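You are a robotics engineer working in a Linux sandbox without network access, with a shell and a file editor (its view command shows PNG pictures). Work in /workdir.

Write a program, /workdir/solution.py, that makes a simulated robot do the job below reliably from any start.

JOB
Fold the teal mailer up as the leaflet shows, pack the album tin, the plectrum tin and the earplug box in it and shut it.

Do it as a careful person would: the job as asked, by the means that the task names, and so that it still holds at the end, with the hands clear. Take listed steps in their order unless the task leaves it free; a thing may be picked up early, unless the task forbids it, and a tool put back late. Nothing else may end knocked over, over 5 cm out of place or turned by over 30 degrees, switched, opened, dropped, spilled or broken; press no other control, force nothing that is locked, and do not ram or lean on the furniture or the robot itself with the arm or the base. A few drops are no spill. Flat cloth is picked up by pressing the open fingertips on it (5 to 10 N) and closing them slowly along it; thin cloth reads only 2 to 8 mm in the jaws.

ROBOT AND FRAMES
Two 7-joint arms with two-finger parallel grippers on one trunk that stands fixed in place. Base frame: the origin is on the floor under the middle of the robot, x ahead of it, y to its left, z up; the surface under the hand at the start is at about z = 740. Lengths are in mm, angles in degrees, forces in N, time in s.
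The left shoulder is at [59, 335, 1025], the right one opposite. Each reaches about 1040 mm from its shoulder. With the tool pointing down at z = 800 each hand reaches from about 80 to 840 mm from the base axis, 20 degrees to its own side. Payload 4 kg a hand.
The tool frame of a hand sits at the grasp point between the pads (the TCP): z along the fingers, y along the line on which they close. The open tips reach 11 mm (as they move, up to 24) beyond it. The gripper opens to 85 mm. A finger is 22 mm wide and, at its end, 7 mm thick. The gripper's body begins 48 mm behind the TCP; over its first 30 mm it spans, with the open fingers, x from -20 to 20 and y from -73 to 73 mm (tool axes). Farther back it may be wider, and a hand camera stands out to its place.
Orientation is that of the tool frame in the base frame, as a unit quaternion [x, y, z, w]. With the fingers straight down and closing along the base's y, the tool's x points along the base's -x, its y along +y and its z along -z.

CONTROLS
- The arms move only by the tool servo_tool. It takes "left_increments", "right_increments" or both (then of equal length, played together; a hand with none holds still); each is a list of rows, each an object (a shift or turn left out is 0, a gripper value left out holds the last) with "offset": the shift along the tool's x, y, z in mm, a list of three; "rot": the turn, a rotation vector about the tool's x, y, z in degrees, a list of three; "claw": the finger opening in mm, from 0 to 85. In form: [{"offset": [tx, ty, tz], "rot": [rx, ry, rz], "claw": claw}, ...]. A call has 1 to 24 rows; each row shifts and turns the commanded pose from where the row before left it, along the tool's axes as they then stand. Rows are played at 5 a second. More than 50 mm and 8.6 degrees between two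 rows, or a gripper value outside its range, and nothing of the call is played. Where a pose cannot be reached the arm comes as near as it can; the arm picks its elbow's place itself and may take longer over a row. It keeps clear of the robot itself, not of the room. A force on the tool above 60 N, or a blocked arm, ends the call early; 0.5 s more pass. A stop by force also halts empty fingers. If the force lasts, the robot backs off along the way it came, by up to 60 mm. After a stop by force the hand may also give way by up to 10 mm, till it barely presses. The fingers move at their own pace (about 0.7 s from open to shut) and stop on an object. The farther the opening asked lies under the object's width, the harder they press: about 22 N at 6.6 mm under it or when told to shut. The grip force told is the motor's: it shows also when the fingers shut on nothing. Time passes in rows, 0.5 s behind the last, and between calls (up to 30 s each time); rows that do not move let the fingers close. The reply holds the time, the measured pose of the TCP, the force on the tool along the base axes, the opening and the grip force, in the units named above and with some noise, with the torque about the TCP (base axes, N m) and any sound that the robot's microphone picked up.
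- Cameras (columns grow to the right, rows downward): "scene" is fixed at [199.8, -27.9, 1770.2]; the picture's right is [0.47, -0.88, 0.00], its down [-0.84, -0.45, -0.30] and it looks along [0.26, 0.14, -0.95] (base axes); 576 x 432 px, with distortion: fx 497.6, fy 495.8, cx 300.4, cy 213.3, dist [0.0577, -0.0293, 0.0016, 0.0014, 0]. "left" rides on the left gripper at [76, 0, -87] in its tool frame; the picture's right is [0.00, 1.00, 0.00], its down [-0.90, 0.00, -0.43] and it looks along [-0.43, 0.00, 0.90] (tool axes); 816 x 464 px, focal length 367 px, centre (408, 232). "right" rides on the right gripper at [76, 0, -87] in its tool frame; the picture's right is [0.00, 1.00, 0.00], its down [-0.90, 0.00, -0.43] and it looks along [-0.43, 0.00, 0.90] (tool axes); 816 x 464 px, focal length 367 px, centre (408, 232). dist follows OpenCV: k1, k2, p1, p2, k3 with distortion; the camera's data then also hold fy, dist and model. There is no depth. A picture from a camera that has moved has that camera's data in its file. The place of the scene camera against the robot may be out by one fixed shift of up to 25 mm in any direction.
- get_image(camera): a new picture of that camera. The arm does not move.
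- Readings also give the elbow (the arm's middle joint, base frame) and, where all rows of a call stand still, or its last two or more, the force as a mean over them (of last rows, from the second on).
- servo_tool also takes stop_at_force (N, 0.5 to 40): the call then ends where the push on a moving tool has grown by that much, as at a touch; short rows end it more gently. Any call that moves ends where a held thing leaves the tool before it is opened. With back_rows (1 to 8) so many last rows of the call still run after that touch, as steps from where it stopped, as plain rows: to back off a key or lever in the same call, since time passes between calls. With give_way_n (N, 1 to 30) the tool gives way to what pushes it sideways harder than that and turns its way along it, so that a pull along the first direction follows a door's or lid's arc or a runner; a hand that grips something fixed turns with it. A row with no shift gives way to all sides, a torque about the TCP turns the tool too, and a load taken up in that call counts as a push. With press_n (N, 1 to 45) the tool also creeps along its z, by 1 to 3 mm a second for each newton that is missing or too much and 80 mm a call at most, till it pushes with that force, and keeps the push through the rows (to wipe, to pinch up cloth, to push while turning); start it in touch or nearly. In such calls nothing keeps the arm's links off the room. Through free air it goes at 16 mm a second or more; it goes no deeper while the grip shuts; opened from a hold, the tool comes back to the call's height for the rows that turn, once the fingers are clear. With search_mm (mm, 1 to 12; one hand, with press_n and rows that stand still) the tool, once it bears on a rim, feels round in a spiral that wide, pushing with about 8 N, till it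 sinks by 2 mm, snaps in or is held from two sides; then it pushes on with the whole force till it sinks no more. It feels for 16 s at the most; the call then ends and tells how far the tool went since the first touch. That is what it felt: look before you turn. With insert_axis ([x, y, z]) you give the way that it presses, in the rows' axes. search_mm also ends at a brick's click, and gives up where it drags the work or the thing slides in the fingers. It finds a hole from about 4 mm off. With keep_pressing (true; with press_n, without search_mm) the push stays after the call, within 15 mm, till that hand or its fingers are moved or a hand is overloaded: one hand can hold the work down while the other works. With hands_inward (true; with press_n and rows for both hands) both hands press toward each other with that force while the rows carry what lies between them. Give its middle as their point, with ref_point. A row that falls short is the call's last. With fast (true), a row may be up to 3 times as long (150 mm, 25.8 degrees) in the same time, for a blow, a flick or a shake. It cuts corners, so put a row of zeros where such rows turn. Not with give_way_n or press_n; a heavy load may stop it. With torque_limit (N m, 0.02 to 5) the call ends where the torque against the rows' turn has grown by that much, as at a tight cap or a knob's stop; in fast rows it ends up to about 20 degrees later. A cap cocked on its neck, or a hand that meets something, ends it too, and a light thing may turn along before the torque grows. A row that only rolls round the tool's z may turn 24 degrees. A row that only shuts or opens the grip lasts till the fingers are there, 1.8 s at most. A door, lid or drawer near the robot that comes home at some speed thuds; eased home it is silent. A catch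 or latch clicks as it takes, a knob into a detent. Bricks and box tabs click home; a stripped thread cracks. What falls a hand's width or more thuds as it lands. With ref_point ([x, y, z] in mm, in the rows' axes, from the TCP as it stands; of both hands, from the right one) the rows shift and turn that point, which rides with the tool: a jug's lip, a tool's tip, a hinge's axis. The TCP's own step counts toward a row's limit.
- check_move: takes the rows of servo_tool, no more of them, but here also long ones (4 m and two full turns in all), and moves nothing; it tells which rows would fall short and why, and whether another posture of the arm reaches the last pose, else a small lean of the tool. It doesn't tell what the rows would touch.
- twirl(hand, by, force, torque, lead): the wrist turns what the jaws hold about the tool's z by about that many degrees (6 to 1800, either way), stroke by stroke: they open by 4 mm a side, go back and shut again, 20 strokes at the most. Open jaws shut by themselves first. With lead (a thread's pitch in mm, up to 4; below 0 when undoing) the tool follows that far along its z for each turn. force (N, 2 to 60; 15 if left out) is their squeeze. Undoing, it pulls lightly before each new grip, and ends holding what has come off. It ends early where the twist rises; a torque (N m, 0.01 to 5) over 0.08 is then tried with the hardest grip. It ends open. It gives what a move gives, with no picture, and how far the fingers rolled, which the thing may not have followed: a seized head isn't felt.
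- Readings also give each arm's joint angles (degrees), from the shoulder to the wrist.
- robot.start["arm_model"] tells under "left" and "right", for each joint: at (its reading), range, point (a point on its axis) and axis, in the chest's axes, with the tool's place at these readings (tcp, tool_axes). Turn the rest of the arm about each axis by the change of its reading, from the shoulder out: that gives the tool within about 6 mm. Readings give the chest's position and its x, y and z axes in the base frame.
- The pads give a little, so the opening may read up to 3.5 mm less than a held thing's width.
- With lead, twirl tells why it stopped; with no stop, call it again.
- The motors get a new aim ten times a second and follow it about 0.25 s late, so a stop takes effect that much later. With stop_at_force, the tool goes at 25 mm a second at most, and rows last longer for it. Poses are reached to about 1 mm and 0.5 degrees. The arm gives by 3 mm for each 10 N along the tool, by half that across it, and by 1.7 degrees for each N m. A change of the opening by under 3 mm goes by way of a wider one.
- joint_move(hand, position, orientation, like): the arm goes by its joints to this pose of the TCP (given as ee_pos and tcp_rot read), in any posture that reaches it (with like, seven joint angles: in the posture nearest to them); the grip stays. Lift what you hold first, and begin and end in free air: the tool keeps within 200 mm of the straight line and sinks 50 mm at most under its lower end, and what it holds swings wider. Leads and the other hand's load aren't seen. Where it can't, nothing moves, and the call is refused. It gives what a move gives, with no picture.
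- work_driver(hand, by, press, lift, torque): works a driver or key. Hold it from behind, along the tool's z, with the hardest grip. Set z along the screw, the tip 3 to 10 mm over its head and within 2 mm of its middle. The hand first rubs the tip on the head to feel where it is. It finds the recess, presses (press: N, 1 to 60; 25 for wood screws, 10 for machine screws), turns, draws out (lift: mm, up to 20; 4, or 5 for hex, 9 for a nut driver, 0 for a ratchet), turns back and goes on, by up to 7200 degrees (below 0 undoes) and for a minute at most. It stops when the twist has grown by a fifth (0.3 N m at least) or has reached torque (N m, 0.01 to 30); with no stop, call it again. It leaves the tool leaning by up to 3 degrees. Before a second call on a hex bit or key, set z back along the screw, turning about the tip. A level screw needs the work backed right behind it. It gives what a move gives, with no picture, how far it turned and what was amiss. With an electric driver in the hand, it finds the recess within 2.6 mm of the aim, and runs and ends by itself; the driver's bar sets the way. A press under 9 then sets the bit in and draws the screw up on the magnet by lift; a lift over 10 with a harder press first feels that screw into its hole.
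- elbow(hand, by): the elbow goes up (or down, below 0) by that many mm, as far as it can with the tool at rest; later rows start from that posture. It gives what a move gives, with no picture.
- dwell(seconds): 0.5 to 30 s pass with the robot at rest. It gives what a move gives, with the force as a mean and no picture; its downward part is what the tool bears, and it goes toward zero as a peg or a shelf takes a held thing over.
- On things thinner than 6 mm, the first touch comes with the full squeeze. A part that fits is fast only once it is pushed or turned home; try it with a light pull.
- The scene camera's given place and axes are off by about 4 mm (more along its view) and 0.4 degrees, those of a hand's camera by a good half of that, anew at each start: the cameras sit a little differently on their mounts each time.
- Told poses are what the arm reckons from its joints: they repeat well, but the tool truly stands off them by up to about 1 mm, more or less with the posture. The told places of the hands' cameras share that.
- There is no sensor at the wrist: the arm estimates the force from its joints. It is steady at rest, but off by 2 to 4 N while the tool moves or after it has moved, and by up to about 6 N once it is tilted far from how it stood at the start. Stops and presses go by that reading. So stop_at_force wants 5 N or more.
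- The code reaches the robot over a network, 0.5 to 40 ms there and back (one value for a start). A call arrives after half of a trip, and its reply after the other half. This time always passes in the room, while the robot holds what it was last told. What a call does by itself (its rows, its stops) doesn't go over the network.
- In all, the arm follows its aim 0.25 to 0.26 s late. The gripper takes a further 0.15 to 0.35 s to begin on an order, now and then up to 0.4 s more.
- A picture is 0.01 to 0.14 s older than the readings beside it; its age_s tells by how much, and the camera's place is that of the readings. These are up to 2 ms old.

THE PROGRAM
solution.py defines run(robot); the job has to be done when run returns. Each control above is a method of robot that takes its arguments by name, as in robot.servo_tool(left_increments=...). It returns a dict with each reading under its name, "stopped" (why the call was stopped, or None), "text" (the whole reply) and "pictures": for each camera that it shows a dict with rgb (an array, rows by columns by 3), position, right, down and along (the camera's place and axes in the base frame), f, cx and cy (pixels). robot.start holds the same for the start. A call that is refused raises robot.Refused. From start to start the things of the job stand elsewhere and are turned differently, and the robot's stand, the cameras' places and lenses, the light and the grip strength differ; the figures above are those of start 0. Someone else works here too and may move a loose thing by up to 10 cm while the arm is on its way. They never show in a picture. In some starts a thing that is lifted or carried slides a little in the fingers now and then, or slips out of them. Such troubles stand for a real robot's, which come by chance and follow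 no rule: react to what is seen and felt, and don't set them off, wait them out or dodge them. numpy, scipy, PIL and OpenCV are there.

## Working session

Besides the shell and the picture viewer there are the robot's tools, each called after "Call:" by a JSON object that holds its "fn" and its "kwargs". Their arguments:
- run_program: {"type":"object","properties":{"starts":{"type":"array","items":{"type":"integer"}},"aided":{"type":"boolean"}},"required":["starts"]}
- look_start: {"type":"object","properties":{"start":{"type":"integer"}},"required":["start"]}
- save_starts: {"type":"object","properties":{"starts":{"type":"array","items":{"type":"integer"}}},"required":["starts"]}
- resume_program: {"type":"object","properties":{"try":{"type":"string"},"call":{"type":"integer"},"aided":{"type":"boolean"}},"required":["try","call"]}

Start 0 reads:
clock: 0.0
left_ee_pos: [498.0, 216.7, 1032.9]
left_tcp_rot: [0.0, 1.0, 0.0, 0.0]
left_wrist_force: [0.0, 0.0, 0.0]
left_ft_torque: [0.0, 0.0, 0.0]
left_gripper_width: 85.3
left_grip_force: 0.1
left_joint angles: [-10.4, 25.1, -38.2, 82.5, 15.5, 77.8, 151.6]
left_elbow: [231.0, 367.9, 1407.0]
right_ee_pos: [519.8, -157.9, 1001.7]
right_tcp_rot: [-0.001, 1.0, 0.002, 0.0]
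right_wrist_force: [0.0, 0.0, 0.0]
right_ft_torque: [0.0, 0.0, 0.0]
right_gripper_width: 85.3
right_grip_force: 0.1
right_joint angles: [-3.8, 32.5, -41.2, 78.8, 21.2, 76.5, 142.4]
right_elbow: [281.1, -352.0, 1382.0]
chest position: [0.0, 0.1, 1024.7]
chest axes: [[1.0, 0.0004, 0.0], [-0.0004, 1.0, 0.0], [0.0, 0.0, 1.0]]
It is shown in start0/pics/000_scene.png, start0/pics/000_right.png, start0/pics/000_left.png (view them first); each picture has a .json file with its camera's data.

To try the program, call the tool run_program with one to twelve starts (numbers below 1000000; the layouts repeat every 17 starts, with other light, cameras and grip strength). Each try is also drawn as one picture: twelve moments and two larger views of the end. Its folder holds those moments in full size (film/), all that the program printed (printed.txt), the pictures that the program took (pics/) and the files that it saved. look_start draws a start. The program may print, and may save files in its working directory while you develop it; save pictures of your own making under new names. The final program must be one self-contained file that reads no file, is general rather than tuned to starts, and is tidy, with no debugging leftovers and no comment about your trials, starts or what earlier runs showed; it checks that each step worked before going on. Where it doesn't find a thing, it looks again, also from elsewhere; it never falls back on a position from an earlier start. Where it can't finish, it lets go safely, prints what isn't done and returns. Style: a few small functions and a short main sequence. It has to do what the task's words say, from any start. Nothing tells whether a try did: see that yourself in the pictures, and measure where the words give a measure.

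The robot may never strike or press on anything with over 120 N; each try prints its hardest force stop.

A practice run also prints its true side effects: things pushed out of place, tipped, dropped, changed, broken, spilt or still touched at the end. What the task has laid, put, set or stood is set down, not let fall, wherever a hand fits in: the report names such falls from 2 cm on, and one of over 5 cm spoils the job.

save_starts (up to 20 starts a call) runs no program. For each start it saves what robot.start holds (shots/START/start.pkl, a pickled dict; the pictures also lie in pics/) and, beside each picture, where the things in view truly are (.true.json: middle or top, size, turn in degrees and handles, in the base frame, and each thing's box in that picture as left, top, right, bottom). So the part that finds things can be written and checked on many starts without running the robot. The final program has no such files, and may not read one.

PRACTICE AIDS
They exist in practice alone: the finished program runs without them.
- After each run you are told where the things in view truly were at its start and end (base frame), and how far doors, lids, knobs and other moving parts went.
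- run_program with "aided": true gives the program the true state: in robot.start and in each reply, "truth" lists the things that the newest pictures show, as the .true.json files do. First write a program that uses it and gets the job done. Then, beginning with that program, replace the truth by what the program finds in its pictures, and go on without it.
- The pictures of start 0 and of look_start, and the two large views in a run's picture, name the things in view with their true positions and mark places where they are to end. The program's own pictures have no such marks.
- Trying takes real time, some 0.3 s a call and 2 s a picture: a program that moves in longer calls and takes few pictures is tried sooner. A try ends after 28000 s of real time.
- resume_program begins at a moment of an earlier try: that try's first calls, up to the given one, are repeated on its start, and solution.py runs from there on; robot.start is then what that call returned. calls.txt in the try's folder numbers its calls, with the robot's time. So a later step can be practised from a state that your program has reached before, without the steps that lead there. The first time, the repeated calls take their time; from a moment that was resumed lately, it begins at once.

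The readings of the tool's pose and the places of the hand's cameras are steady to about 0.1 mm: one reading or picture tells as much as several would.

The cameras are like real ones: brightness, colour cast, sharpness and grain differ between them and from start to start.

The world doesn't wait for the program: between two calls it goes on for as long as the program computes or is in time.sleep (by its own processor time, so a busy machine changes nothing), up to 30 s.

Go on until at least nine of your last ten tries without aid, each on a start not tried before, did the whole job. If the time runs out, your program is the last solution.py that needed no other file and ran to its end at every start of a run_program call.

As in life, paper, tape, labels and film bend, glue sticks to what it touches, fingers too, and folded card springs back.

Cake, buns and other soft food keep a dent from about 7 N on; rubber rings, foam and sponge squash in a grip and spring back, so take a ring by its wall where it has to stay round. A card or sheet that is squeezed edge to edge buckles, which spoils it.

```bash
cd /workdir; ls -laR . | head -50; cat start0/pics/*.json; nproc; free -g
```

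```text
.:
total 16
drwxr-xr-x  4 agent agent 4096 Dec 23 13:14 .
drwxr-xr-x 22 root  root  4096 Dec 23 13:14 ..
drwxr-xr-x  2 agent agent 4096 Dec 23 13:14 pics
drwxr-xr-x  3 agent agent 4096 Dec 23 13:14 start0

./pics:
total 8
drwxr-xr-x 2 agent agent 4096 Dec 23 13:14 .
drwxr-xr-x 4 agent agent 4096 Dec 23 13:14 ..

./start0:
total 12
drwxr-xr-x 3 agent agent 4096 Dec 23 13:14 .
drwxr-xr-x 4 agent agent 4096 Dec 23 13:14 ..
drwxr-xr-x 2 agent agent 4096 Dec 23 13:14 pics

./start0/pics:
total 1360
drwxr-xr-x 2 agent agent   4096 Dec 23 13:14 .
drwxr-xr-x 3 agent agent   4096 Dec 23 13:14 ..
-rw-r--r-- 1 agent agent    191 Jan  1  1970 000_left.json
-rw-r--r-- 1 agent agent 511193 Jan  1  1970 000_left.png
-rw-r--r-- 1 agent agent    193 Jan  1  1970 000_right.json
-rw-r--r-- 1 agent agent 447284 Jan  1  1970 000_right.png
-rw-r--r-- 1 agent agent    274 Jan  1  1970 000_scene.json
-rw-r--r-- 1 agent agent 408274 Jan  1  1970 000_scene.png
{"position": [423.2, 216.2, 1120.1], "right": [-0.0003, 1.0, 0.0008], "down": [0.9027, -0.0, 0.4301], "along": [0.4301, 0.0007, -0.9027], "f": 366.7, "cx": 408.0, "cy": 232.0, "age_s": 0.047}{"position": [443.7, -157.3, 1088.4], "right": [-0.0022, 1.0, 0.0034], "down": [0.9027, 0.0005, 0.4304], "along": [0.4304, 0.004, -0.9027], "f": 366.7, "cx": 408.0, "cy": 232.0, "age_s": 0.041}{"position": [199.8, -27.9, 1770.2], "right": [0.4714, -0.8819, 0.0], "down": [-0.8412, -0.4496, -0.3003], "along": [0.2648, 0.1415, -0.9539], "f": 497.6, "cx": 300.4, "cy": 213.3, "fy": 495.8, "dist": [0.0577, -0.0293, 0.0016, 0.0014, 0], "model": "radial", "age_s": 0.021}2
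               total        used        free      shared  buff/cache   available
Mem:               3           0           3           0           0           3
Swap:              0           0           0
```

View /workdir/start0/pics/000_scene.png

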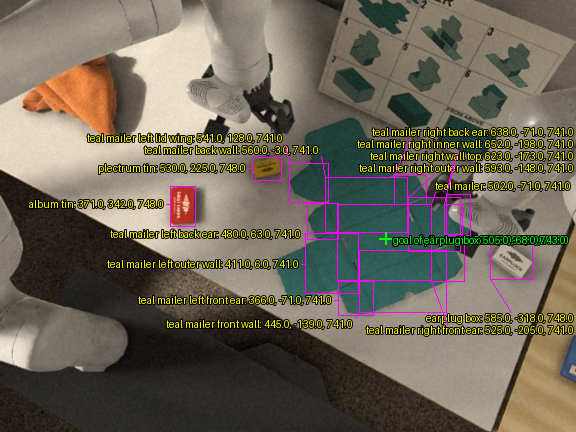

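View /workdir/start0/pics/000_right.png

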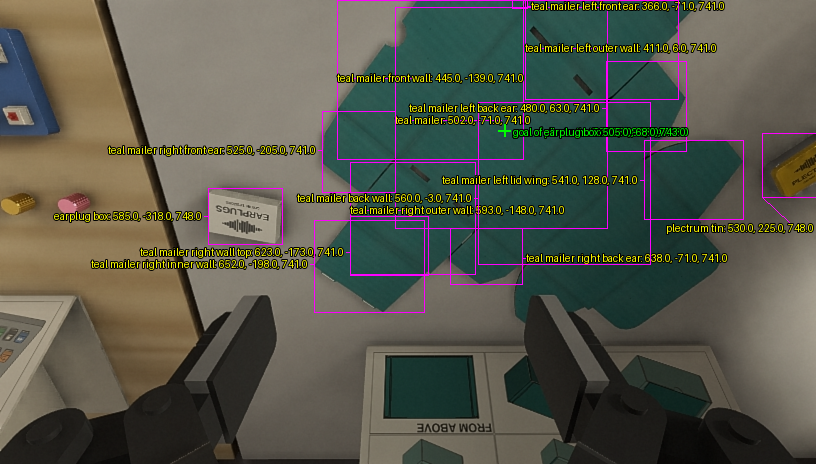

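View /workdir/start0/pics/000_left.png

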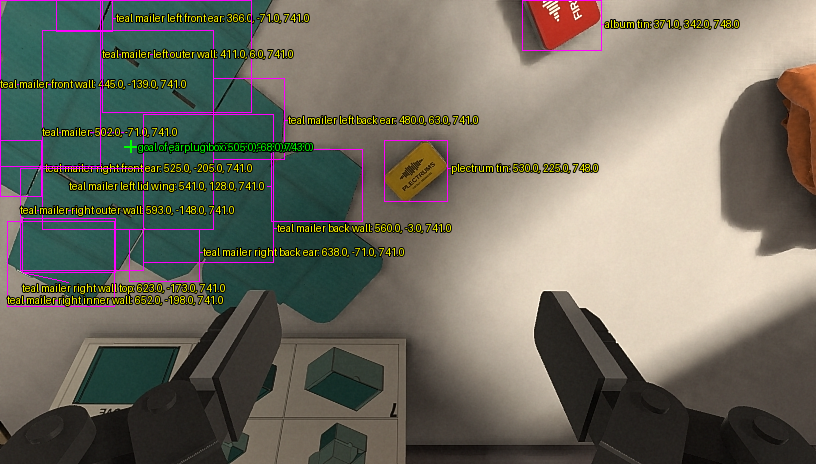

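Call:
{"fn": "save_starts", "kwargs": {"starts": [0,1,2,3,4,5,6,7,8,9,10,11,12,13,14,15,16]}}

```text
shots/0: start.pkl, pics/000_scene.true.json, pics/000_right.true.json, pics/000_left.true.json
shots/1: start.pkl, pics/000_scene.true.json, pics/000_right.true.json, pics/000_left.true.json
shots/2: start.pkl, pics/000_scene.true.json, pics/000_right.true.json, pics/000_left.true.json
shots/3: start.pkl, pics/000_scene.true.json, pics/000_right.true.json, pics/000_left.true.json
shots/4: start.pkl, pics/000_scene.true.json, pics/000_right.true.json, pics/000_left.true.json
shots/5: start.pkl, pics/000_scene.true.json, pics/000_right.true.json, pics/000_left.true.json
shots/6: start.pkl, pics/000_scene.true.json, pics/000_right.true.json, pics/000_left.true.json
shots/7: start.pkl, pics/000_scene.true.json, pics/000_right.true.json, pics/000_left.true.json
shots/8: start.pkl, pics/000_scene.true.json, pics/000_right.true.json, pics/000_left.true.json
shots/9: start.pkl, pics/000_scene.true.json, pics/000_right.true.json, pics/000_left.true.json
shots/10: start.pkl, pics/000_scene.true.json, pics/000_right.true.json, pics/000_left.true.json
shots/11: start.pkl, pics/000_scene.true.json, pics/000_right.true.json, pics/000_left.true.json
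shots/12: start.pkl, pics/000_scene.true.json, pics/000_right.true.json, pics/000_left.true.json
shots/13: start.pkl, pics/000_scene.true.json, pics/000_right.true.json, pics/000_left.true.json
shots/14: start.pkl, pics/000_scene.true.json, pics/000_right.true.json, pics/000_left.true.json
shots/15: start.pkl, pics/000_scene.true.json, pics/000_right.true.json, pics/000_left.true.json
shots/16: start.pkl, pics/000_scene.true.json, pics/000_right.true.json, pics/000_left.true.json
```

```bash
cd /workdir; ls -R shots/0 pics; cat shots/0/pics/000_scene.true.json; python3 -c "
import pickle
d=pickle.load(open('shots/0/start.pkl','rb'))
for k,v in d.items():
    if k!='pictures': print(k,v)
    else:
        for c,p in v.items(): print(c,{a:(b if a!='rgb' else b.shape) for a,b in p.items()})
"; pip list 2>/dev/null
```

```text
pics:

shots/0:
pics
start.pkl

shots/0/pics:
000_left.json
000_left.png
000_left.true.json
000_right.json
000_right.png
000_right.true.json
000_scene.json
000_scene.png
000_scene.true.json
{"time_s": 0.0, "things": [{"name": "teal mailer", "centre": [502.0, -71.0, 741.0], "size": [166.0, 108.0, 3.0], "yaw": -40.0, "tilt": 0, "foot_top_z": [740.0, 743.0], "box": [337, 204, 431, 280]}, {"name": "album tin", "centre": [371.0, 342.0, 748.0], "size": [82.0, 50.0, 16.0], "yaw": -149.0, "tilt": 0, "foot_top_z": [740.0, 756.0], "box": [170, 186, 195, 226]}, {"name": "teal mailer inside", "top": [505.0, -68.0, 743.0], "size": [122.0, 81.0], "yaw": -40.0}, {"name": "plectrum tin", "centre": [530.0, 225.0, 748.0], "size": [60.0, 36.0, 16.0], "yaw": 132.0, "tilt": 0, "foot_top_z": [740.0, 756.0], "box": [252, 157, 281, 180]}, {"name": "earplug box", "centre": [585.0, -318.0, 748.0], "size": [66.0, 42.0, 16.0], "yaw": -102.0, "tilt": 0, "foot_top_z": [740.0, 756.0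], "box": [490, 244, 532, 279]}, {"name": "teal mailer right front ear", "centre": [525.0, -205.0, 741.0], "handles": [[541.0, -214.0, 741.0]], "moves": "turns", "axis": [-0.65, -0.76, 0.0], "pivot": [505.0, -192.0, 741.0], "now": -0.0, "shut_open": [90.0, 0.0], "box": [431, 244, 464, 281]}, {"name": "teal mailer right outer wall", "centre": [593.0, -148.0, 741.0], "moves": "turns", "axis": [-0.65, -0.76, 0.0], "pivot": [566.0, -125.0, 741.0], "now": -0.0, "shut_open": [90.0, 0.0], "box": [408, 197, 460, 251]}, {"name": "teal mailer front wall", "centre": [445.0, -139.0, 741.0], "moves": "turns", "axis": [-0.76, 0.65, 0.0], "pivot": [467.0, -112.0, 741.0], "now": 0.0, "shut_open": [90.0, 0.0], "box": [359, 250, 446, 312]}, {"name": "teal mailer right wall top", "centre": [623.0, -173.0, 741.0], "moves": "turns", "axis": [-0.65, -0.76, 0.0], "pivot": [620.0, -171.0, 741.0], "now": 0.0, "shut_open": [90.0, 0.0], "box": [444, 204, 462, 234]}, {"name": "teal mailer right inner wall", "centre": [652.0, -198.0, 741.0], "handles": [[673.0, -215.0, 741.0]], "moves": "turns", "axis": [-0.65, -0.76, 0.0], "pivot": [625.0, -175.0, 741.0], "now": 0.0, "shut_open": [90.0, 0.0], "box": [446, 194, 470, 235]}, {"name": "teal mailer right back ear", "centre": [638.0, -71.0, 741.0], "handles": [[650.0, -85.0, 741.0]], "moves": "turns", "axis": [-0.65, -0.76, 0.0], "pivot": [621.0, -54.0, 741.0], "now": 0.0, "shut_open": [90.0, 0.0], "box": [394, 175, 426, 204]}, {"name": "teal mailer back wall", "centre": [560.0, -3.0, 741.0], "moves": "turns", "axis": [0.76, -0.65, 0.0], "pivot": [537.0, -30.0, 741.0], "now": -0.0, "shut_open": [90.0, 0.0], "box": [325, 177, 407, 232]}, {"name": "teal mailer left lid wing", "centre": [541.0, 128.0, 741.0], "handles": [[526.0, 153.0, 741.0]], "moves": "turns",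 "axis": [0.65, 0.76, 0.0], "pivot": [561.0, 110.0, 741.0], "now": 0.0, "shut_open": [90.0, 0.0], "box": [289, 163, 328, 202]}, {"name": "teal mailer left front ear", "centre": [366.0, -71.0, 741.0], "handles": [[355.0, -57.0, 741.0]], "moves": "turns", "axis": [0.65, 0.76, 0.0], "pivot": [383.0, -88.0, 741.0], "now": -0.0, "shut_open": [90.0, 0.0], "box": [338, 281, 373, 315]}, {"name": "teal mailer left outer wall", "centre": [411.0, 6.0, 741.0], "moves": "turns", "axis": [0.65, 0.76, 0.0], "pivot": [438.0, -17.0, 741.0], "now": -0.0, "shut_open": [90.0, 0.0], "box": [305, 233, 358, 293]}, {"name": "teal mailer left back ear", "centre": [480.0, 63.0, 741.0], "handles": [[463.0, 72.0, 741.0]], "moves": "turns", "axis": [0.65, 0.76, 0.0], "pivot": [499.0, 49.0, 741.0], "now": 0.0, "shut_open": [90.0, 0.0], "box": [307, 203, 338, 239]}]}stopped None
text clock: 0.0
left_ee_pos: [498.0, 216.7, 1032.9]
left_tcp_rot: [0.0, 1.0, 0.0, 0.0]
left_wrist_force: [0.0, 0.0, 0.0]
left_ft_torque: [0.0, 0.0, 0.0]
left_gripper_width: 85.3
left_grip_force: 0.1
left_joint angles: [-10.4, 25.1, -38.2, 82.5, 15.5, 77.8, 151.6]
left_elbow: [231.0, 367.9, 1407.0]
right_ee_pos: [519.8, -157.9, 1001.7]
right_tcp_rot: [-0.001, 1.0, 0.002, 0.0]
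right_wrist_force: [0.0, 0.0, 0.0]
right_ft_torque: [0.0, 0.0, 0.0]
right_gripper_width: 85.3
right_grip_force: 0.1
right_joint angles: [-3.8, 32.5, -41.2, 78.8, 21.2, 76.5, 142.4]
right_elbow: [281.1, -352.0, 1382.0]
chest position: [0.0, 0.1, 1024.7]
chest axes: [[1.0, 0.0004, 0.0], [-0.0004, 1.0, 0.0], [0.0, 0.0, 1.0]]
clock 0.0
left_ee_pos [498.0, 216.7, 1032.9]
left_tcp_rot [0.0, 1.0, 0.0, 0.0]
left_wrist_force [0.0, 0.0, 0.0]
left_ft_torque [0.0, 0.0, 0.0]
left_gripper_width 85.3
left_grip_force 0.1
left_joint angles [-10.4, 25.1, -38.2, 82.5, 15.5, 77.8, 151.6]
left_elbow [231.0, 367.9, 1407.0]
right_ee_pos [519.8, -157.9, 1001.7]
right_tcp_rot [-0.001, 1.0, 0.002, 0.0]
right_wrist_force [0.0, 0.0, 0.0]
right_ft_torque [0.0, 0.0, 0.0]
right_gripper_width 85.3
right_grip_force 0.1
right_joint angles [-3.8, 32.5, -41.2, 78.8, 21.2, 76.5, 142.4]
right_elbow [281.1, -352.0, 1382.0]
chest position [0.0, 0.1, 1024.7]
chest axes [[1.0, 0.0004, 0.0], [-0.0004, 1.0, 0.0], [0.0, 0.0, 1.0]]
scene {'position': array([ 199.8,  -27.9, 1770.2]), 'right': array([ 0.4714, -0.8819,  0.    ]), 'down': array([-0.8412, -0.4496, -0.3003]), 'along': array([ 0.2648,  0.1415, -0.9539]), 'f': 497.6, 'cx': 300.4, 'cy': 213.3, 'fy': 495.8, 'dist': array([ 0.0577, -0.0293,  0.0016,  0.0014,  0.    ]), 'model': 'radial', 'age_s': 0.021, 'rgb': (432, 576, 3)}
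right {'position': array([ 443.7, -157.3, 1088.4]), 'right': array([-0.0022,  1.    ,  0.0034]), 'down': array([9.027e-01, 5.000e-04, 4.304e-01]), 'along': array([ 0.4304,  0.004 , -0.9027]), 'f': 366.7, 'cx': 408.0, 'cy': 232.0, 'age_s': 0.041, 'rgb': (464, 816, 3)}
left {'position': array([ 423.2,  216.2, 1120.1]), 'right': array([-3.e-04,  1.e+00,  8.e-04]), 'down': array([ 0.9027, -0.    ,  0.4301]), 'along': array([ 4.301e-01,  7.000e-04, -9.027e-01]), 'f': 366.7, 'cx': 408.0, 'cy': 232.0, 'age_s': 0.047, 'rgb': (464, 816, 3)}
arm_model {'left': {'at': [-10.42, 25.1, -38.16, 82.47, 15.54, 77.77, 151.6], 'range': [[-175.0, 175.0], [-126.0, 126.0], [-175.0, 175.0], [2.0, 145.0], [-175.0, 175.0], [-117.0, 117.0], [-175.0, 175.0]], 'point': [[60.0, 330.0, -128.4], [59.0, 335.3, 0.0], [145.7, 357.7, 190.5], [230.8, 368.3, 382.7], [407.4, 265.9, 340.2], [498.4, 216.5, 317.7], [498.3, 216.3, 150.3]], 'axis': [[0.0, 0.0, -1.0], [-0.1809, 0.9835, 0.0], [0.4172, 0.0768, 0.9056], [0.408, 0.8745, -0.2621], [0.8597, -0.4646, -0.212], [0.4754, 0.8798, -0.0003], [-0.0003, -0.0001, -1.0]], 'slides': [False, False, False, False, False, False, False], 'tcp': [498.2, 216.3, 8.2], 'tool_axes': [[-1.0, -0.0002, 0.0003], [-0.0002, 1.0, -0.0001], [-0.0003, -0.0001, -1.0]]}, 'right': {'at': [-3.81, 32.46, -41.16, 78.77, 21.16, 76.49, 142.36], 'range': [[-175.0, 175.0], [-126.0, 126.0], [-175.0, 175.0], [2.0, 145.0], [-175.0, 175.0], [-117.0, 117.0], [-175.0, 175.0]], 'point': [[60.0, -330.0, -128.4], [59.6, -335.4, 0.0], [171.9, -349.2, 177.5], [281.3, -351.7, 357.3], [438.4, -222.5, 311.2], [519.7, -159.2, 286.6], [519.6, -158.6, 119.1]], 'axis': [[0.0, 0.0, 1.0], [0.0664, 0.9978, 0.0], [-0.5355, 0.0356, -0.8438], [-0.5041, 0.7881, 0.3532], [-0.7689, -0.5958, 0.232], [-0.6121, 0.7908, 0.0022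], [0.0, -0.0027, 1.0]], 'slides': [False, False, False, False, False, False, False], 'tcp': [519.6, -158.2, -22.9], 'tool_axes': [[-1.0, -0.0019, 0.0], [-0.0019, 1.0, 0.0027], [0.0, 0.0027, -1.0]]}}
```

```bash
cd /workdir; python3 -c "
import json,glob,pickle
import numpy as np
for s in range(17):
    T={}
    for c in ['scene','left','right']:
        for t in json.load(open(f'shots/{s}/pics/000_{c}.true.json'))['things']:
            T[t['name']]=t
    d=pickle.load(open(f'shots/{s}/start.pkl','rb'))
    print(s,d['left_ee_pos'],d['right_ee_pos'],d['chest position'])
    for n,t in T.items():
        if 'moves' not in t: print('   ',n,t.get('centre',t.get('top')),t.get('size'),t.get('yaw'))
    print('    ',[n.replace('teal mailer ','') for n,t in T.items() if 'moves' in t])
"
python3 -c "
import cv2,numpy as np
ims=[cv2.imread(f'/workdir/shots/{s}/pics/000_scene.png') for s in range(17)]
for s,im in enumerate(ims): cv2.putText(im,str(s),(10,30),0,1,(0,255,255),2)
ims.append(ims[0]*0)
cv2.imwrite('/tmp/a.png',np.vstack([np.hstack(ims[i:i+3]) for i in (0,3,6)]))
cv2.imwrite('/tmp/b.png',np.vstack([np.hstack(ims[i:i+3]) for i in (9,12,15)]))
"; python3 -c "import mujoco" ; python3 -c "import matplotlib"; python3 --version; python3 -c "import cv2,scipy,numpy;print(cv2.__version__,scipy.__version__,numpy.__version__)"; which gcc g++
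```

```text
0 [498.0, 216.7, 1032.9] [519.8, -157.9, 1001.7] [0.0, 0.1, 1024.7]
    teal mailer [502.0, -71.0, 741.0] [166.0, 108.0, 3.0] -40.0
    album tin [371.0, 342.0, 748.0] [82.0, 50.0, 16.0] -149.0
    teal mailer inside [505.0, -68.0, 743.0] [122.0, 81.0] -40.0
    plectrum tin [530.0, 225.0, 748.0] [60.0, 36.0, 16.0] 132.0
    earplug box [585.0, -318.0, 748.0] [66.0, 42.0, 16.0] -102.0
     ['right front ear', 'right outer wall', 'front wall', 'right wall top', 'right inner wall', 'right back ear', 'back wall', 'left lid wing', 'left front ear', 'left outer wall', 'left back ear']
1 [507.7, 193.0, 979.1] [499.1, -216.2, 1041.0] [-0.1, -0.1, 1024.6]
    teal mailer [429.0, -82.0, 741.0] [166.0, 108.0, 3.0] -85.0
    album tin [444.0, 276.0, 748.0] [82.0, 50.0, 16.0] -146.0
    teal mailer inside [433.0, -81.0, 743.0] [122.0, 81.0] -85.0
    plectrum tin [640.0, 145.0, 748.0] [60.0, 36.0, 16.0] -165.0
    earplug box [663.0, -289.0, 748.0] [66.0, 42.0, 16.0] 156.0
     ['left inner wall', 'left wall top', 'left back ear', 'left outer wall', 'left lid wing', 'right back ear', 'right wall top', 'right outer wall', 'right inner wall', 'right lid wing', 'back wall']
2 [544.9, 323.4, 989.6] [512.0, -182.0, 1035.9] [0.1, 0.1, 1024.9]
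    teal mailer [406.0, 10.0, 741.0] [166.0, 108.0, 3.0] -111.0
    album tin [388.0, 336.0, 748.0] [82.0, 50.0, 16.0] -154.0
    teal mailer inside [409.0, 9.0, 743.0] [122.0, 81.0] -111.0
    plectrum tin [542.0, 280.0, 748.0] [60.0, 36.0, 16.0] -9.0
    earplug box [522.0, -356.0, 748.0] [66.0, 42.0, 16.0] -160.0
     ['left inner wall', 'right lid wing', 'right back ear', 'left wall top', 'lid', 'left outer wall', 'back wall', 'tuck flap', 'right wall top', 'right outer wall', 'right inner wall']
3 [461.0, 286.8, 1076.2] [528.2, -126.1, 1005.0] [0.0, -0.0, 1024.9]
    teal mailer [430.0, 30.0, 741.0] [166.0, 108.0, 3.0] -63.0
    album tin [358.0, 331.0, 748.0] [82.0, 50.0, 16.0] -90.0
    teal mailer inside [434.0, 32.0, 743.0] [122.0, 81.0] -63.0
    plectrum tin [478.0, 287.0, 748.0] [60.0, 36.0, 16.0] 80.0
    earplug box [456.0, -297.0, 748.0] [66.0, 42.0, 16.0] -91.0
    leaflet [798.0, -107.0, 873.0] [420.0, 193.0, 265.0] -95.0
     ['right inner wall', 'right wall top', 'right outer wall', 'right back ear', 'right front ear', 'right lid wing', 'back wall', 'front wall', 'left lid wing', 'left back ear']
4 [517.6, 163.4, 992.9] [492.6, -229.0, 979.6] [0.0, 0.0, 1024.9]
    teal mailer [527.0, -48.0, 741.0] [166.0, 108.0, 3.0] -81.0
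    album tin [505.0, 252.0, 748.0] [82.0, 50.0, 16.0] -147.0
    teal mailer inside [531.0, -48.0, 743.0] [122.0, 81.0] -81.0
    plectrum tin [605.0, 206.0, 748.0] [60.0, 36.0, 16.0] 96.0
    earplug box [572.0, -366.0, 748.0] [66.0, 42.0, 16.0] -163.0
     ['right wall top', 'right inner wall', 'right front ear', 'right outer wall', 'left inner wall', 'left wall top', 'left outer wall', 'left back ear', 'right back ear', 'front wall', 'left front ear']
5 [498.7, 305.3, 1048.2] [528.9, -127.0, 992.6] [-0.1, 0.0, 1024.8]
    teal mailer [606.0, 44.0, 741.0] [166.0, 108.0, 3.0] 84.0
    album tin [472.0, 372.0, 748.0] [82.0, 50.0, 16.0] -73.0
    teal mailer inside [602.0, 45.0, 743.0] [122.0, 81.0] 84.0
    plectrum tin [631.0, 377.0, 748.0] [60.0, 36.0, 16.0] 129.0
    earplug box [405.0, -175.0, 748.0] [66.0, 42.0, 16.0] -42.0
     ['left inner wall', 'left wall top', 'left back ear', 'left outer wall', 'left lid wing', 'left front ear', 'back wall', 'lid', 'right inner wall', 'right back ear', 'front wall']
6 [493.2, 227.7, 1060.5] [423.2, -181.1, 1073.4] [-0.2, -0.0, 1024.9]
    teal mailer [388.0, -44.0, 741.0] [166.0, 108.0, 3.0] -117.0
    album tin [336.0, 299.0, 748.0] [82.0, 50.0, 16.0] -7.0
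    teal mailer inside [392.0, -46.0, 743.0] [122.0, 81.0] -117.0
    plectrum tin [597.0, 161.0, 748.0] [60.0, 36.0, 16.0] -158.0
    earplug box [419.0, -300.0, 748.0] [66.0, 42.0, 16.0] -172.0
     ['right back ear', 'left inner wall', 'right lid wing', 'right outer wall', 'left wall top', 'right wall top', 'back wall', 'right inner wall', 'lid', 'left outer wall', 'left front ear']
7 [487.9, 239.2, 1065.8] [519.5, -159.9, 1027.6] [-0.0, -0.1, 1024.9]
    teal mailer [434.0, -39.0, 741.0] [166.0, 108.0, 3.0] 46.0
    album tin [405.0, 269.0, 748.0] [82.0, 50.0, 16.0] -169.0
    teal mailer inside [431.0, -36.0, 743.0] [122.0, 81.0] 46.0
    plectrum tin [475.0, 370.0, 748.0] [60.0, 36.0, 16.0] 67.0
    earplug box [523.0, -268.0, 748.0] [66.0, 42.0, 16.0] -65.0
    leaflet [792.0, -137.0, 873.0] [420.0, 193.0, 265.0] -107.0
     ['front wall', 'left front ear', 'right front ear', 'left outer wall', 'left wall top', 'right outer wall', 'right lid wing', 'right back ear', 'right inner wall', 'left inner wall']
8 [507.7, 193.8, 1035.8] [507.0, -195.4, 988.0] [-0.1, 0.0, 1024.8]
    teal mailer [582.0, -85.0, 741.0] [166.0, 108.0, 3.0] -123.0
    album tin [542.0, 204.0, 748.0] [82.0, 50.0, 16.0] 69.0
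    teal mailer inside [586.0, -88.0, 743.0] [122.0, 81.0] -123.0
    plectrum tin [664.0, 210.0, 748.0] [60.0, 36.0, 16.0] 39.0
    earplug box [547.0, -363.0, 748.0] [66.0, 42.0, 16.0] 49.0
     ['right outer wall', 'right wall top', 'right inner wall', 'right front ear', 'right back ear', 'front wall', 'back wall', 'right lid wing', 'left front ear', 'lid', 'left outer wall']
9 [510.8, 185.6, 986.1] [473.7, -267.0, 1079.8] [0.0, 0.1, 1024.9]
    teal mailer [462.0, -98.0, 741.0] [166.0, 108.0, 3.0] -19.0
    album tin [393.0, 206.0, 748.0] [82.0, 50.0, 16.0] 103.0
    teal mailer inside [464.0, -95.0, 743.0] [122.0, 81.0] -19.0
    plectrum tin [335.0, 76.0, 748.0] [60.0, 36.0, 16.0] -109.0
    earplug box [350.0, -295.0, 748.0] [66.0, 42.0, 16.0] 144.0
     ['tuck flap', 'lid', 'left lid wing', 'right lid wing', 'back wall', 'left back ear', 'right front ear', 'right back ear', 'front wall', 'right outer wall', 'left outer wall']
10 [525.2, 341.6, 978.2] [520.9, -155.2, 995.4] [0.1, 0.0, 1025.0]
    teal mailer [538.0, 18.0, 741.0] [166.0, 108.0, 3.0] 97.0
    album tin [347.0, 206.0, 748.0] [82.0, 50.0, 16.0] -178.0
    teal mailer inside [534.0, 17.0, 743.0] [122.0, 81.0] 97.0
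    plectrum tin [685.0, 255.0, 748.0] [60.0, 36.0, 16.0] -32.0
    earplug box [366.0, -230.0, 748.0] [66.0, 42.0, 16.0] 177.0
     ['left wall top', 'left inner wall', 'left outer wall', 'left back ear', 'right inner wall', 'right wall top', 'left front ear', 'left lid wing', 'back wall', 'right outer wall', 'right front ear']
11 [473.1, 525.1, 1036.7] [375.6, -17.4, 1054.6] [-0.0, 0.0, 1024.7]
    teal mailer [379.0, 177.0, 741.0] [166.0, 108.0, 3.0] -118.0
    album tin [390.0, 452.0, 748.0] [82.0, 50.0, 16.0] -56.0
    teal mailer inside [382.0, 175.0, 743.0] [122.0, 81.0] -118.0
    plectrum tin [652.0, 349.0, 748.0] [60.0, 36.0, 16.0] 98.0
    earplug box [446.0, -239.0, 748.0] [66.0, 42.0, 16.0] 86.0
     ['right back ear', 'right wall top', 'right inner wall', 'right outer wall', 'right lid wing', 'left inner wall', 'back wall', 'left wall top', 'right front ear', 'lid', 'left outer wall']
12 [474.2, 263.9, 1080.7] [447.0, -107.5, 1045.8] [0.0, -0.1, 1024.8]
    teal mailer [502.0, 85.0, 741.0] [166.0, 108.0, 3.0] -129.0
    album tin [459.0, 318.0, 748.0] [82.0, 50.0, 16.0] 70.0
    teal mailer inside [505.0, 82.0, 743.0] [122.0, 81.0] -129.0
    plectrum tin [696.0, 325.0, 748.0] [60.0, 36.0, 16.0] -9.0
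    earplug box [663.0, -265.0, 748.0] [66.0, 42.0, 16.0] 101.0
     ['right inner wall', 'right back ear', 'right wall top', 'right outer wall', 'right lid wing', 'left front ear', 'back wall', 'right front ear', 'front wall', 'left outer wall', 'left wall top']
13 [545.1, 405.3, 1006.4] [532.5, -108.3, 994.9] [-0.0, -0.0, 1024.8]
    teal mailer [473.0, 48.0, 741.0] [166.0, 108.0, 3.0] -88.0
    album tin [436.0, 395.0, 748.0] [82.0, 50.0, 16.0] 75.0
    teal mailer inside [477.0, 49.0, 743.0] [122.0, 81.0] -88.0
    plectrum tin [600.0, 241.0, 748.0] [60.0, 36.0, 16.0] -81.0
    earplug box [405.0, -233.0, 748.0] [66.0, 42.0, 16.0] -56.0
     ['right wall top', 'right back ear', 'right inner wall', 'right outer wall', 'right lid wing', 'right front ear', 'back wall', 'left inner wall', 'lid', 'front wall', 'left wall top']
14 [538.9, 472.2, 1010.2] [375.6, 27.9, 1010.5] [-0.0, -0.1, 1024.8]
    teal mailer [419.0, 101.0, 741.0] [166.0, 108.0, 3.0] -69.0
    album tin [312.0, 439.0, 748.0] [82.0, 50.0, 16.0] -102.0
    teal mailer inside [422.0, 103.0, 743.0] [122.0, 81.0] -69.0
    plectrum tin [548.0, 483.0, 748.0] [60.0, 36.0, 16.0] -34.0
    earplug box [374.0, -169.0, 748.0] [66.0, 42.0, 16.0] -40.0
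     ['right front ear', 'front wall', 'right outer wall', 'right wall top', 'right inner wall', 'left front ear', 'right back ear', 'back wall', 'left outer wall', 'left lid wing', 'left back ear']
15 [545.1, 310.3, 978.6] [510.5, -188.6, 1021.7] [-0.1, 0.0, 1024.9]
    teal mailer [357.0, 23.0, 741.0] [166.0, 108.0, 3.0] -118.0
    album tin [610.0, 171.0, 748.0] [82.0, 50.0, 16.0] -84.0
    teal mailer inside [361.0, 21.0, 743.0] [122.0, 81.0] -118.0
    plectrum tin [311.0, 308.0, 748.0] [60.0, 36.0, 16.0] 51.0
    earplug box [395.0, -360.0, 748.0] [66.0, 42.0, 16.0] 48.0
     ['left inner wall', 'right lid wing', 'left wall top', 'tuck flap', 'lid', 'right back ear', 'left outer wall', 'back wall', 'left back ear', 'left front ear', 'left lid wing']
16 [492.8, 228.7, 1032.9] [491.4, -233.0, 1023.8] [0.0, -0.0, 1024.8]
    teal mailer [573.0, -48.0, 741.0] [166.0, 108.0, 3.0] -132.0
    album tin [450.0, 226.0, 748.0] [82.0, 50.0, 16.0] -22.0
    teal mailer inside [576.0, -51.0, 743.0] [122.0, 81.0] -132.0
    plectrum tin [824.0, 260.0, 748.0] [60.0, 36.0, 16.0] -117.0
    earplug box [601.0, -357.0, 748.0] [66.0, 42.0, 16.0] 41.0
     ['right inner wall', 'right wall top', 'right back ear', 'right outer wall', 'right lid wing', 'right front ear', 'left front ear', 'back wall', 'lid', 'front wall', 'left wall top']
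Python 3.13.15
4.12.0 1.16.1 2.3.5Traceback (most recent call last):
  File "<string>", line 1, in <module>
    import matplotlib
ModuleNotFoundError: No module named 'matplotlib'
which: no gcc in (/usr/local/sbin:/usr/local/bin:/usr/sbin:/usr/bin:/sbin:/bin)
which: no g++ in (/usr/local/sbin:/usr/local/bin:/usr/sbin:/usr/bin:/sbin:/bin)
```

View /tmp/a.png

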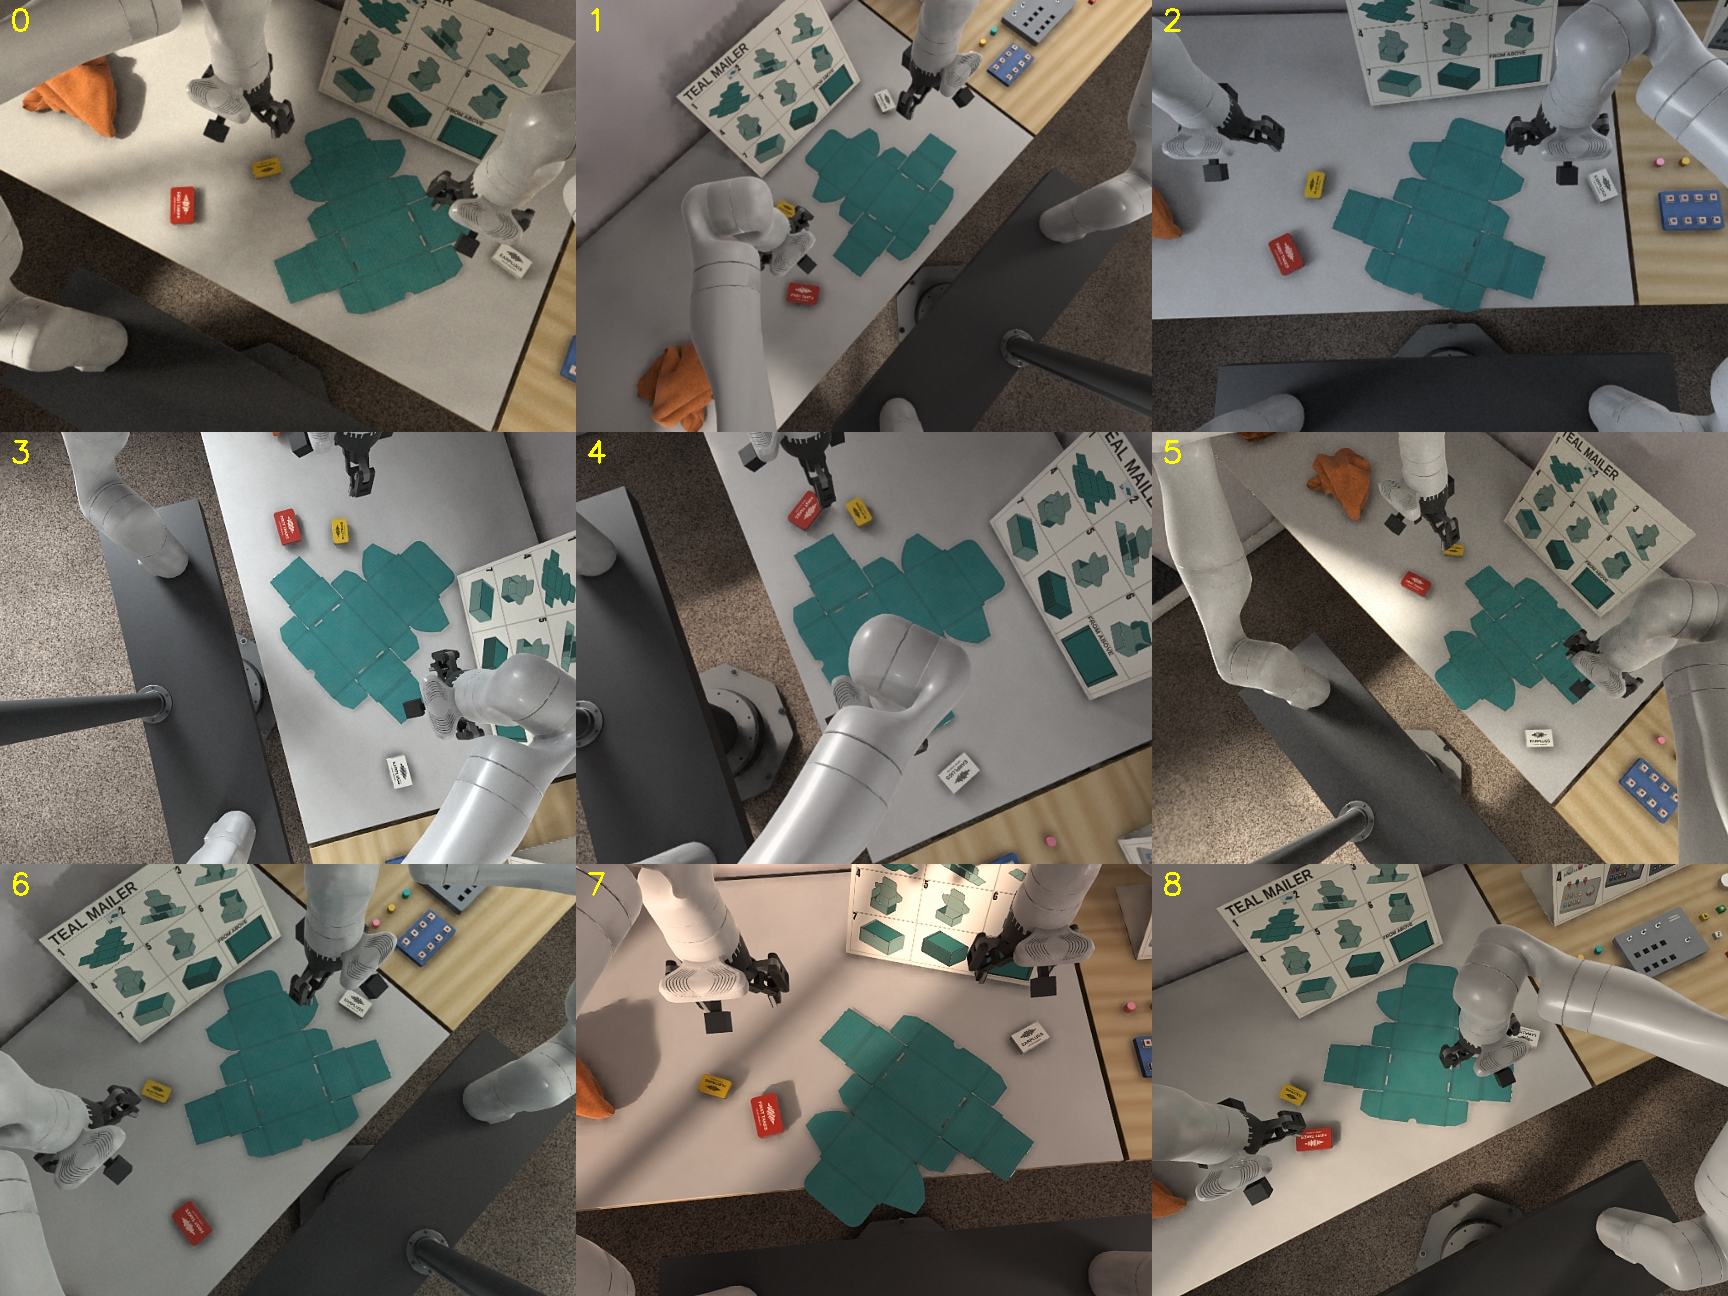

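View /tmp/b.png

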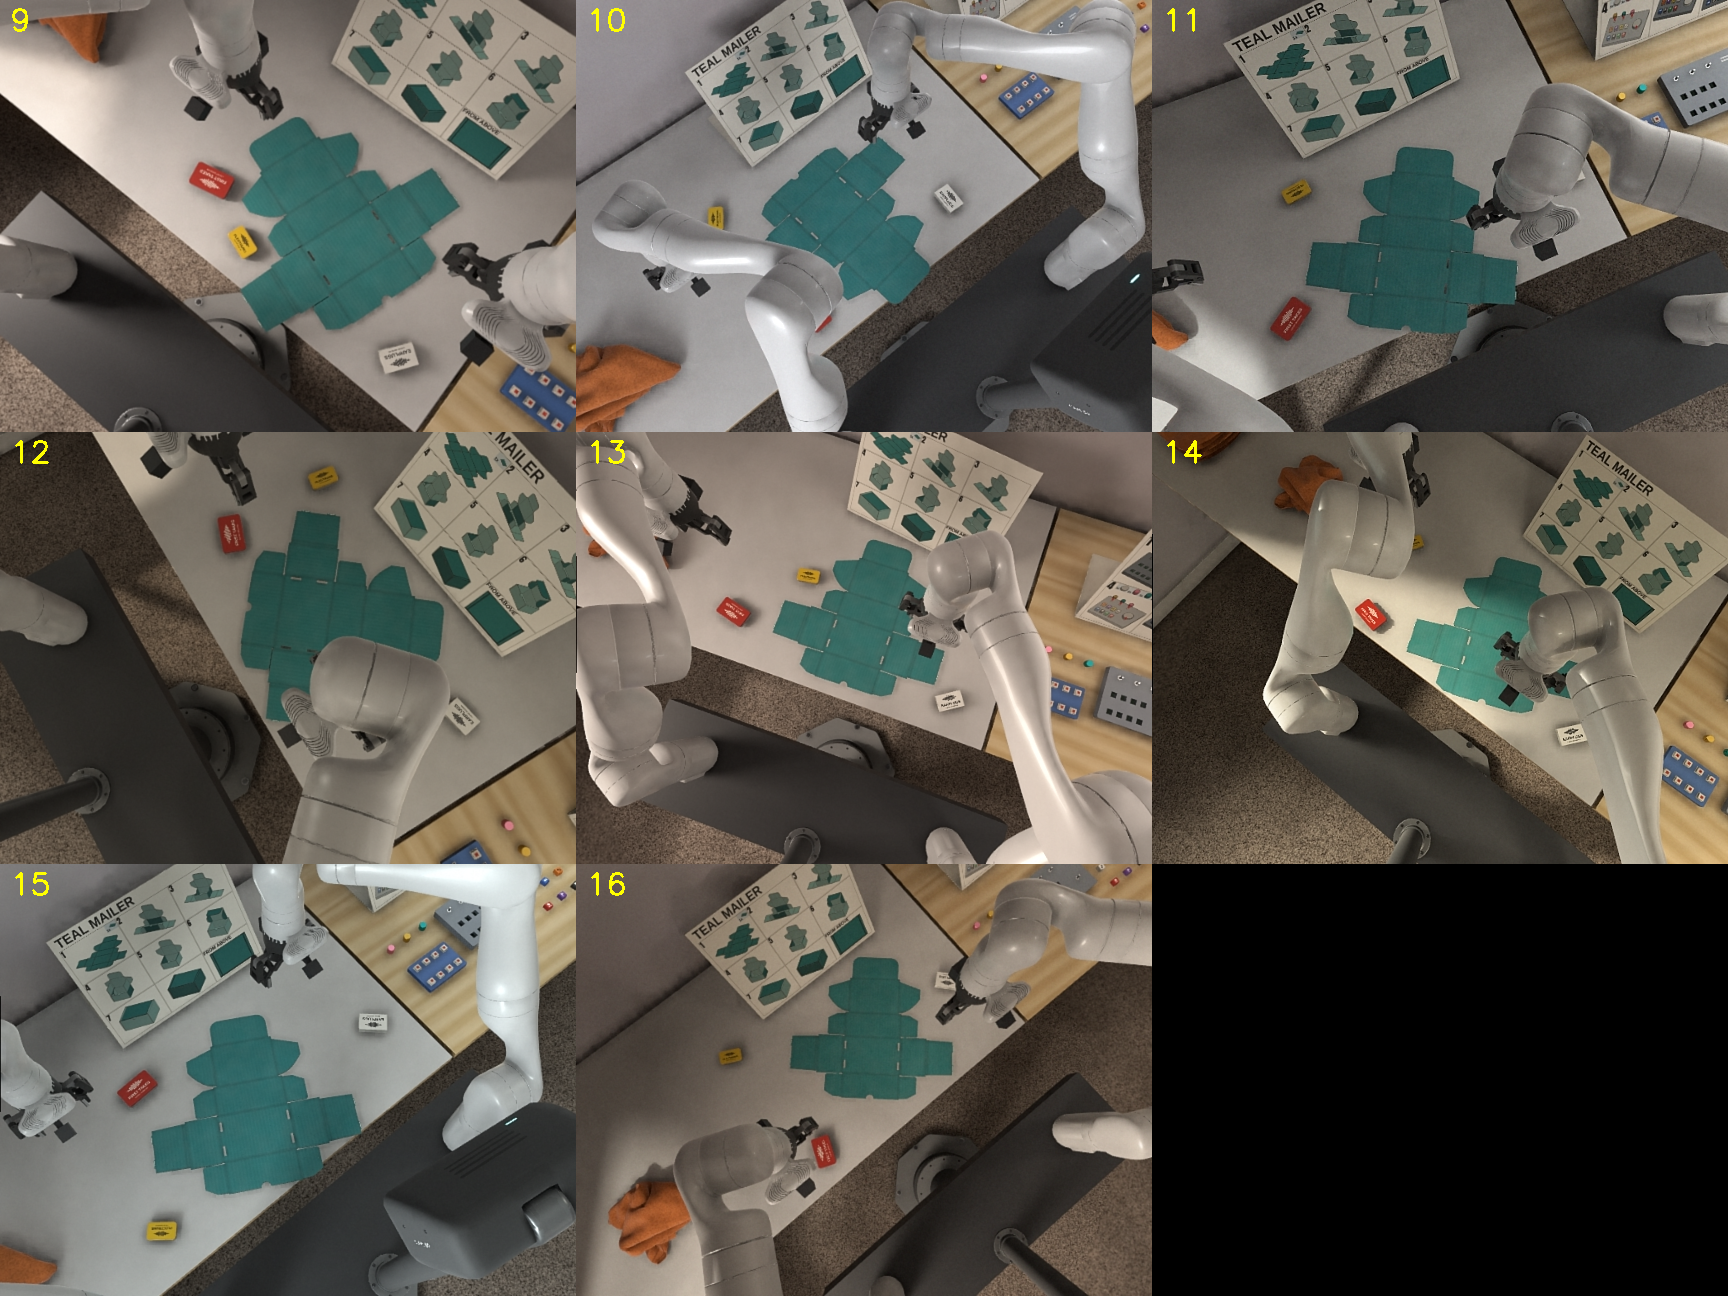

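```bash
cd /workdir; python3 -c "import mujoco; print(mujoco.__version__)"; python3 -m pip list 2>/dev/null | head -50
mkdir -p dev; cat > dev/base0.py <<'EOF'
import numpy as np, json, pickle
from scipy.spatial.transform import Rotation as Rot
def frame(z, y):
    z=np.array(z,float); z/=np.linalg.norm(z); y=np.array(y,float); y-=z*(y@z); y/=np.linalg.norm(y)
    return np.column_stack([np.cross(y,z),y,z])
class R:
    def __init__(s,robot):
        s.r=robot; s.last=robot.start
    def pose(s,h): return np.array(s.last[h+'_ee_pos']), Rot.from_quat(s.last[h+'_tcp_rot']).as_matrix()
    def go(s,h,p,M,claw=None,**kw):
        p0,M0=s.pose(h); p=np.array(p,float)
        rv=Rot.from_matrix(M0.T@M).as_rotvec(degrees=True)
        n=int(max(1,np.ceil(np.linalg.norm(p-p0)/45),np.ceil(np.linalg.norm(rv)/8)))
        rows=[]; Mi=M0
        for i in range(n):
            row={'offset':(Mi.T@(p-p0)/n).tolist(),'rot':(rv/n).tolist()}
            if claw is not None: row['claw']=claw
            rows.append(row); Mi=Mi@Rot.from_rotvec(rv/n,degrees=True).as_matrix()
        for i in range(0,n,24):
            s.last=s.r.servo_tool(**{h+'_increments':rows[i:i+24]},**kw)
        return s.last
    def cam(s,h,pos,along,right):
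        along=np.array(along,float); along/=np.linalg.norm(along)
        right=np.array(right,float); right-=along*(right@along); right/=np.linalg.norm(right)
        C=np.column_stack([right,np.cross(along,right),along])
        Ct=np.array([[0,1,0],[-.9027,0,-.4302],[-.4302,0,.9027]]).T
        M=C@Ct.T; M=Rot.from_matrix(M).as_matrix()
        s.go(h,np.array(pos)-M@[76,0,-87],M)
        print(s.last['text'])
        im=s.r.get_image(camera=h); return im
EOF
cat dev/base0.py > solution.py; cat >> solution.py <<'EOF'
def run(robot):
    r=R(robot)
    print(json.dumps(robot.start.get('truth')))
    D=frame([0,0,-1],[0,1,0])
    r.go('left',[450,400,1100],D)
    # leaflet of start 3
    c=np.array([798,-107,873.]); a=np.radians(-5); u=np.array([np.cos(a),np.sin(a),0]); v=np.array([-np.sin(a),np.cos(a),0])
    n=-u*0.81+np.array([0,0,.59]); up=u*.59+np.array([0,0,.81])
    im=r.cam('right',c+n*330+up*60,-n,v)
    for dv,du in [(100,100),(-100,100),(100,10),(-100,10),(100,-40),(-100,-40)]:
        im=r.cam('right',c+n*185+v*dv+up*du,-n,v)
    r.go('right',[500,-100,1050],D)
    for p in [(480,50,1250),(480,40,1000),(620,120,1000),(540,-100,950),(400,180,950),(370,0,950)]:
        im=r.cam('right',p,[0,0,-1],[0,1,0]); print(json.dumps(im.get('truth')))
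        print(im['text'])
EOF
```

```text
3.10.0
```

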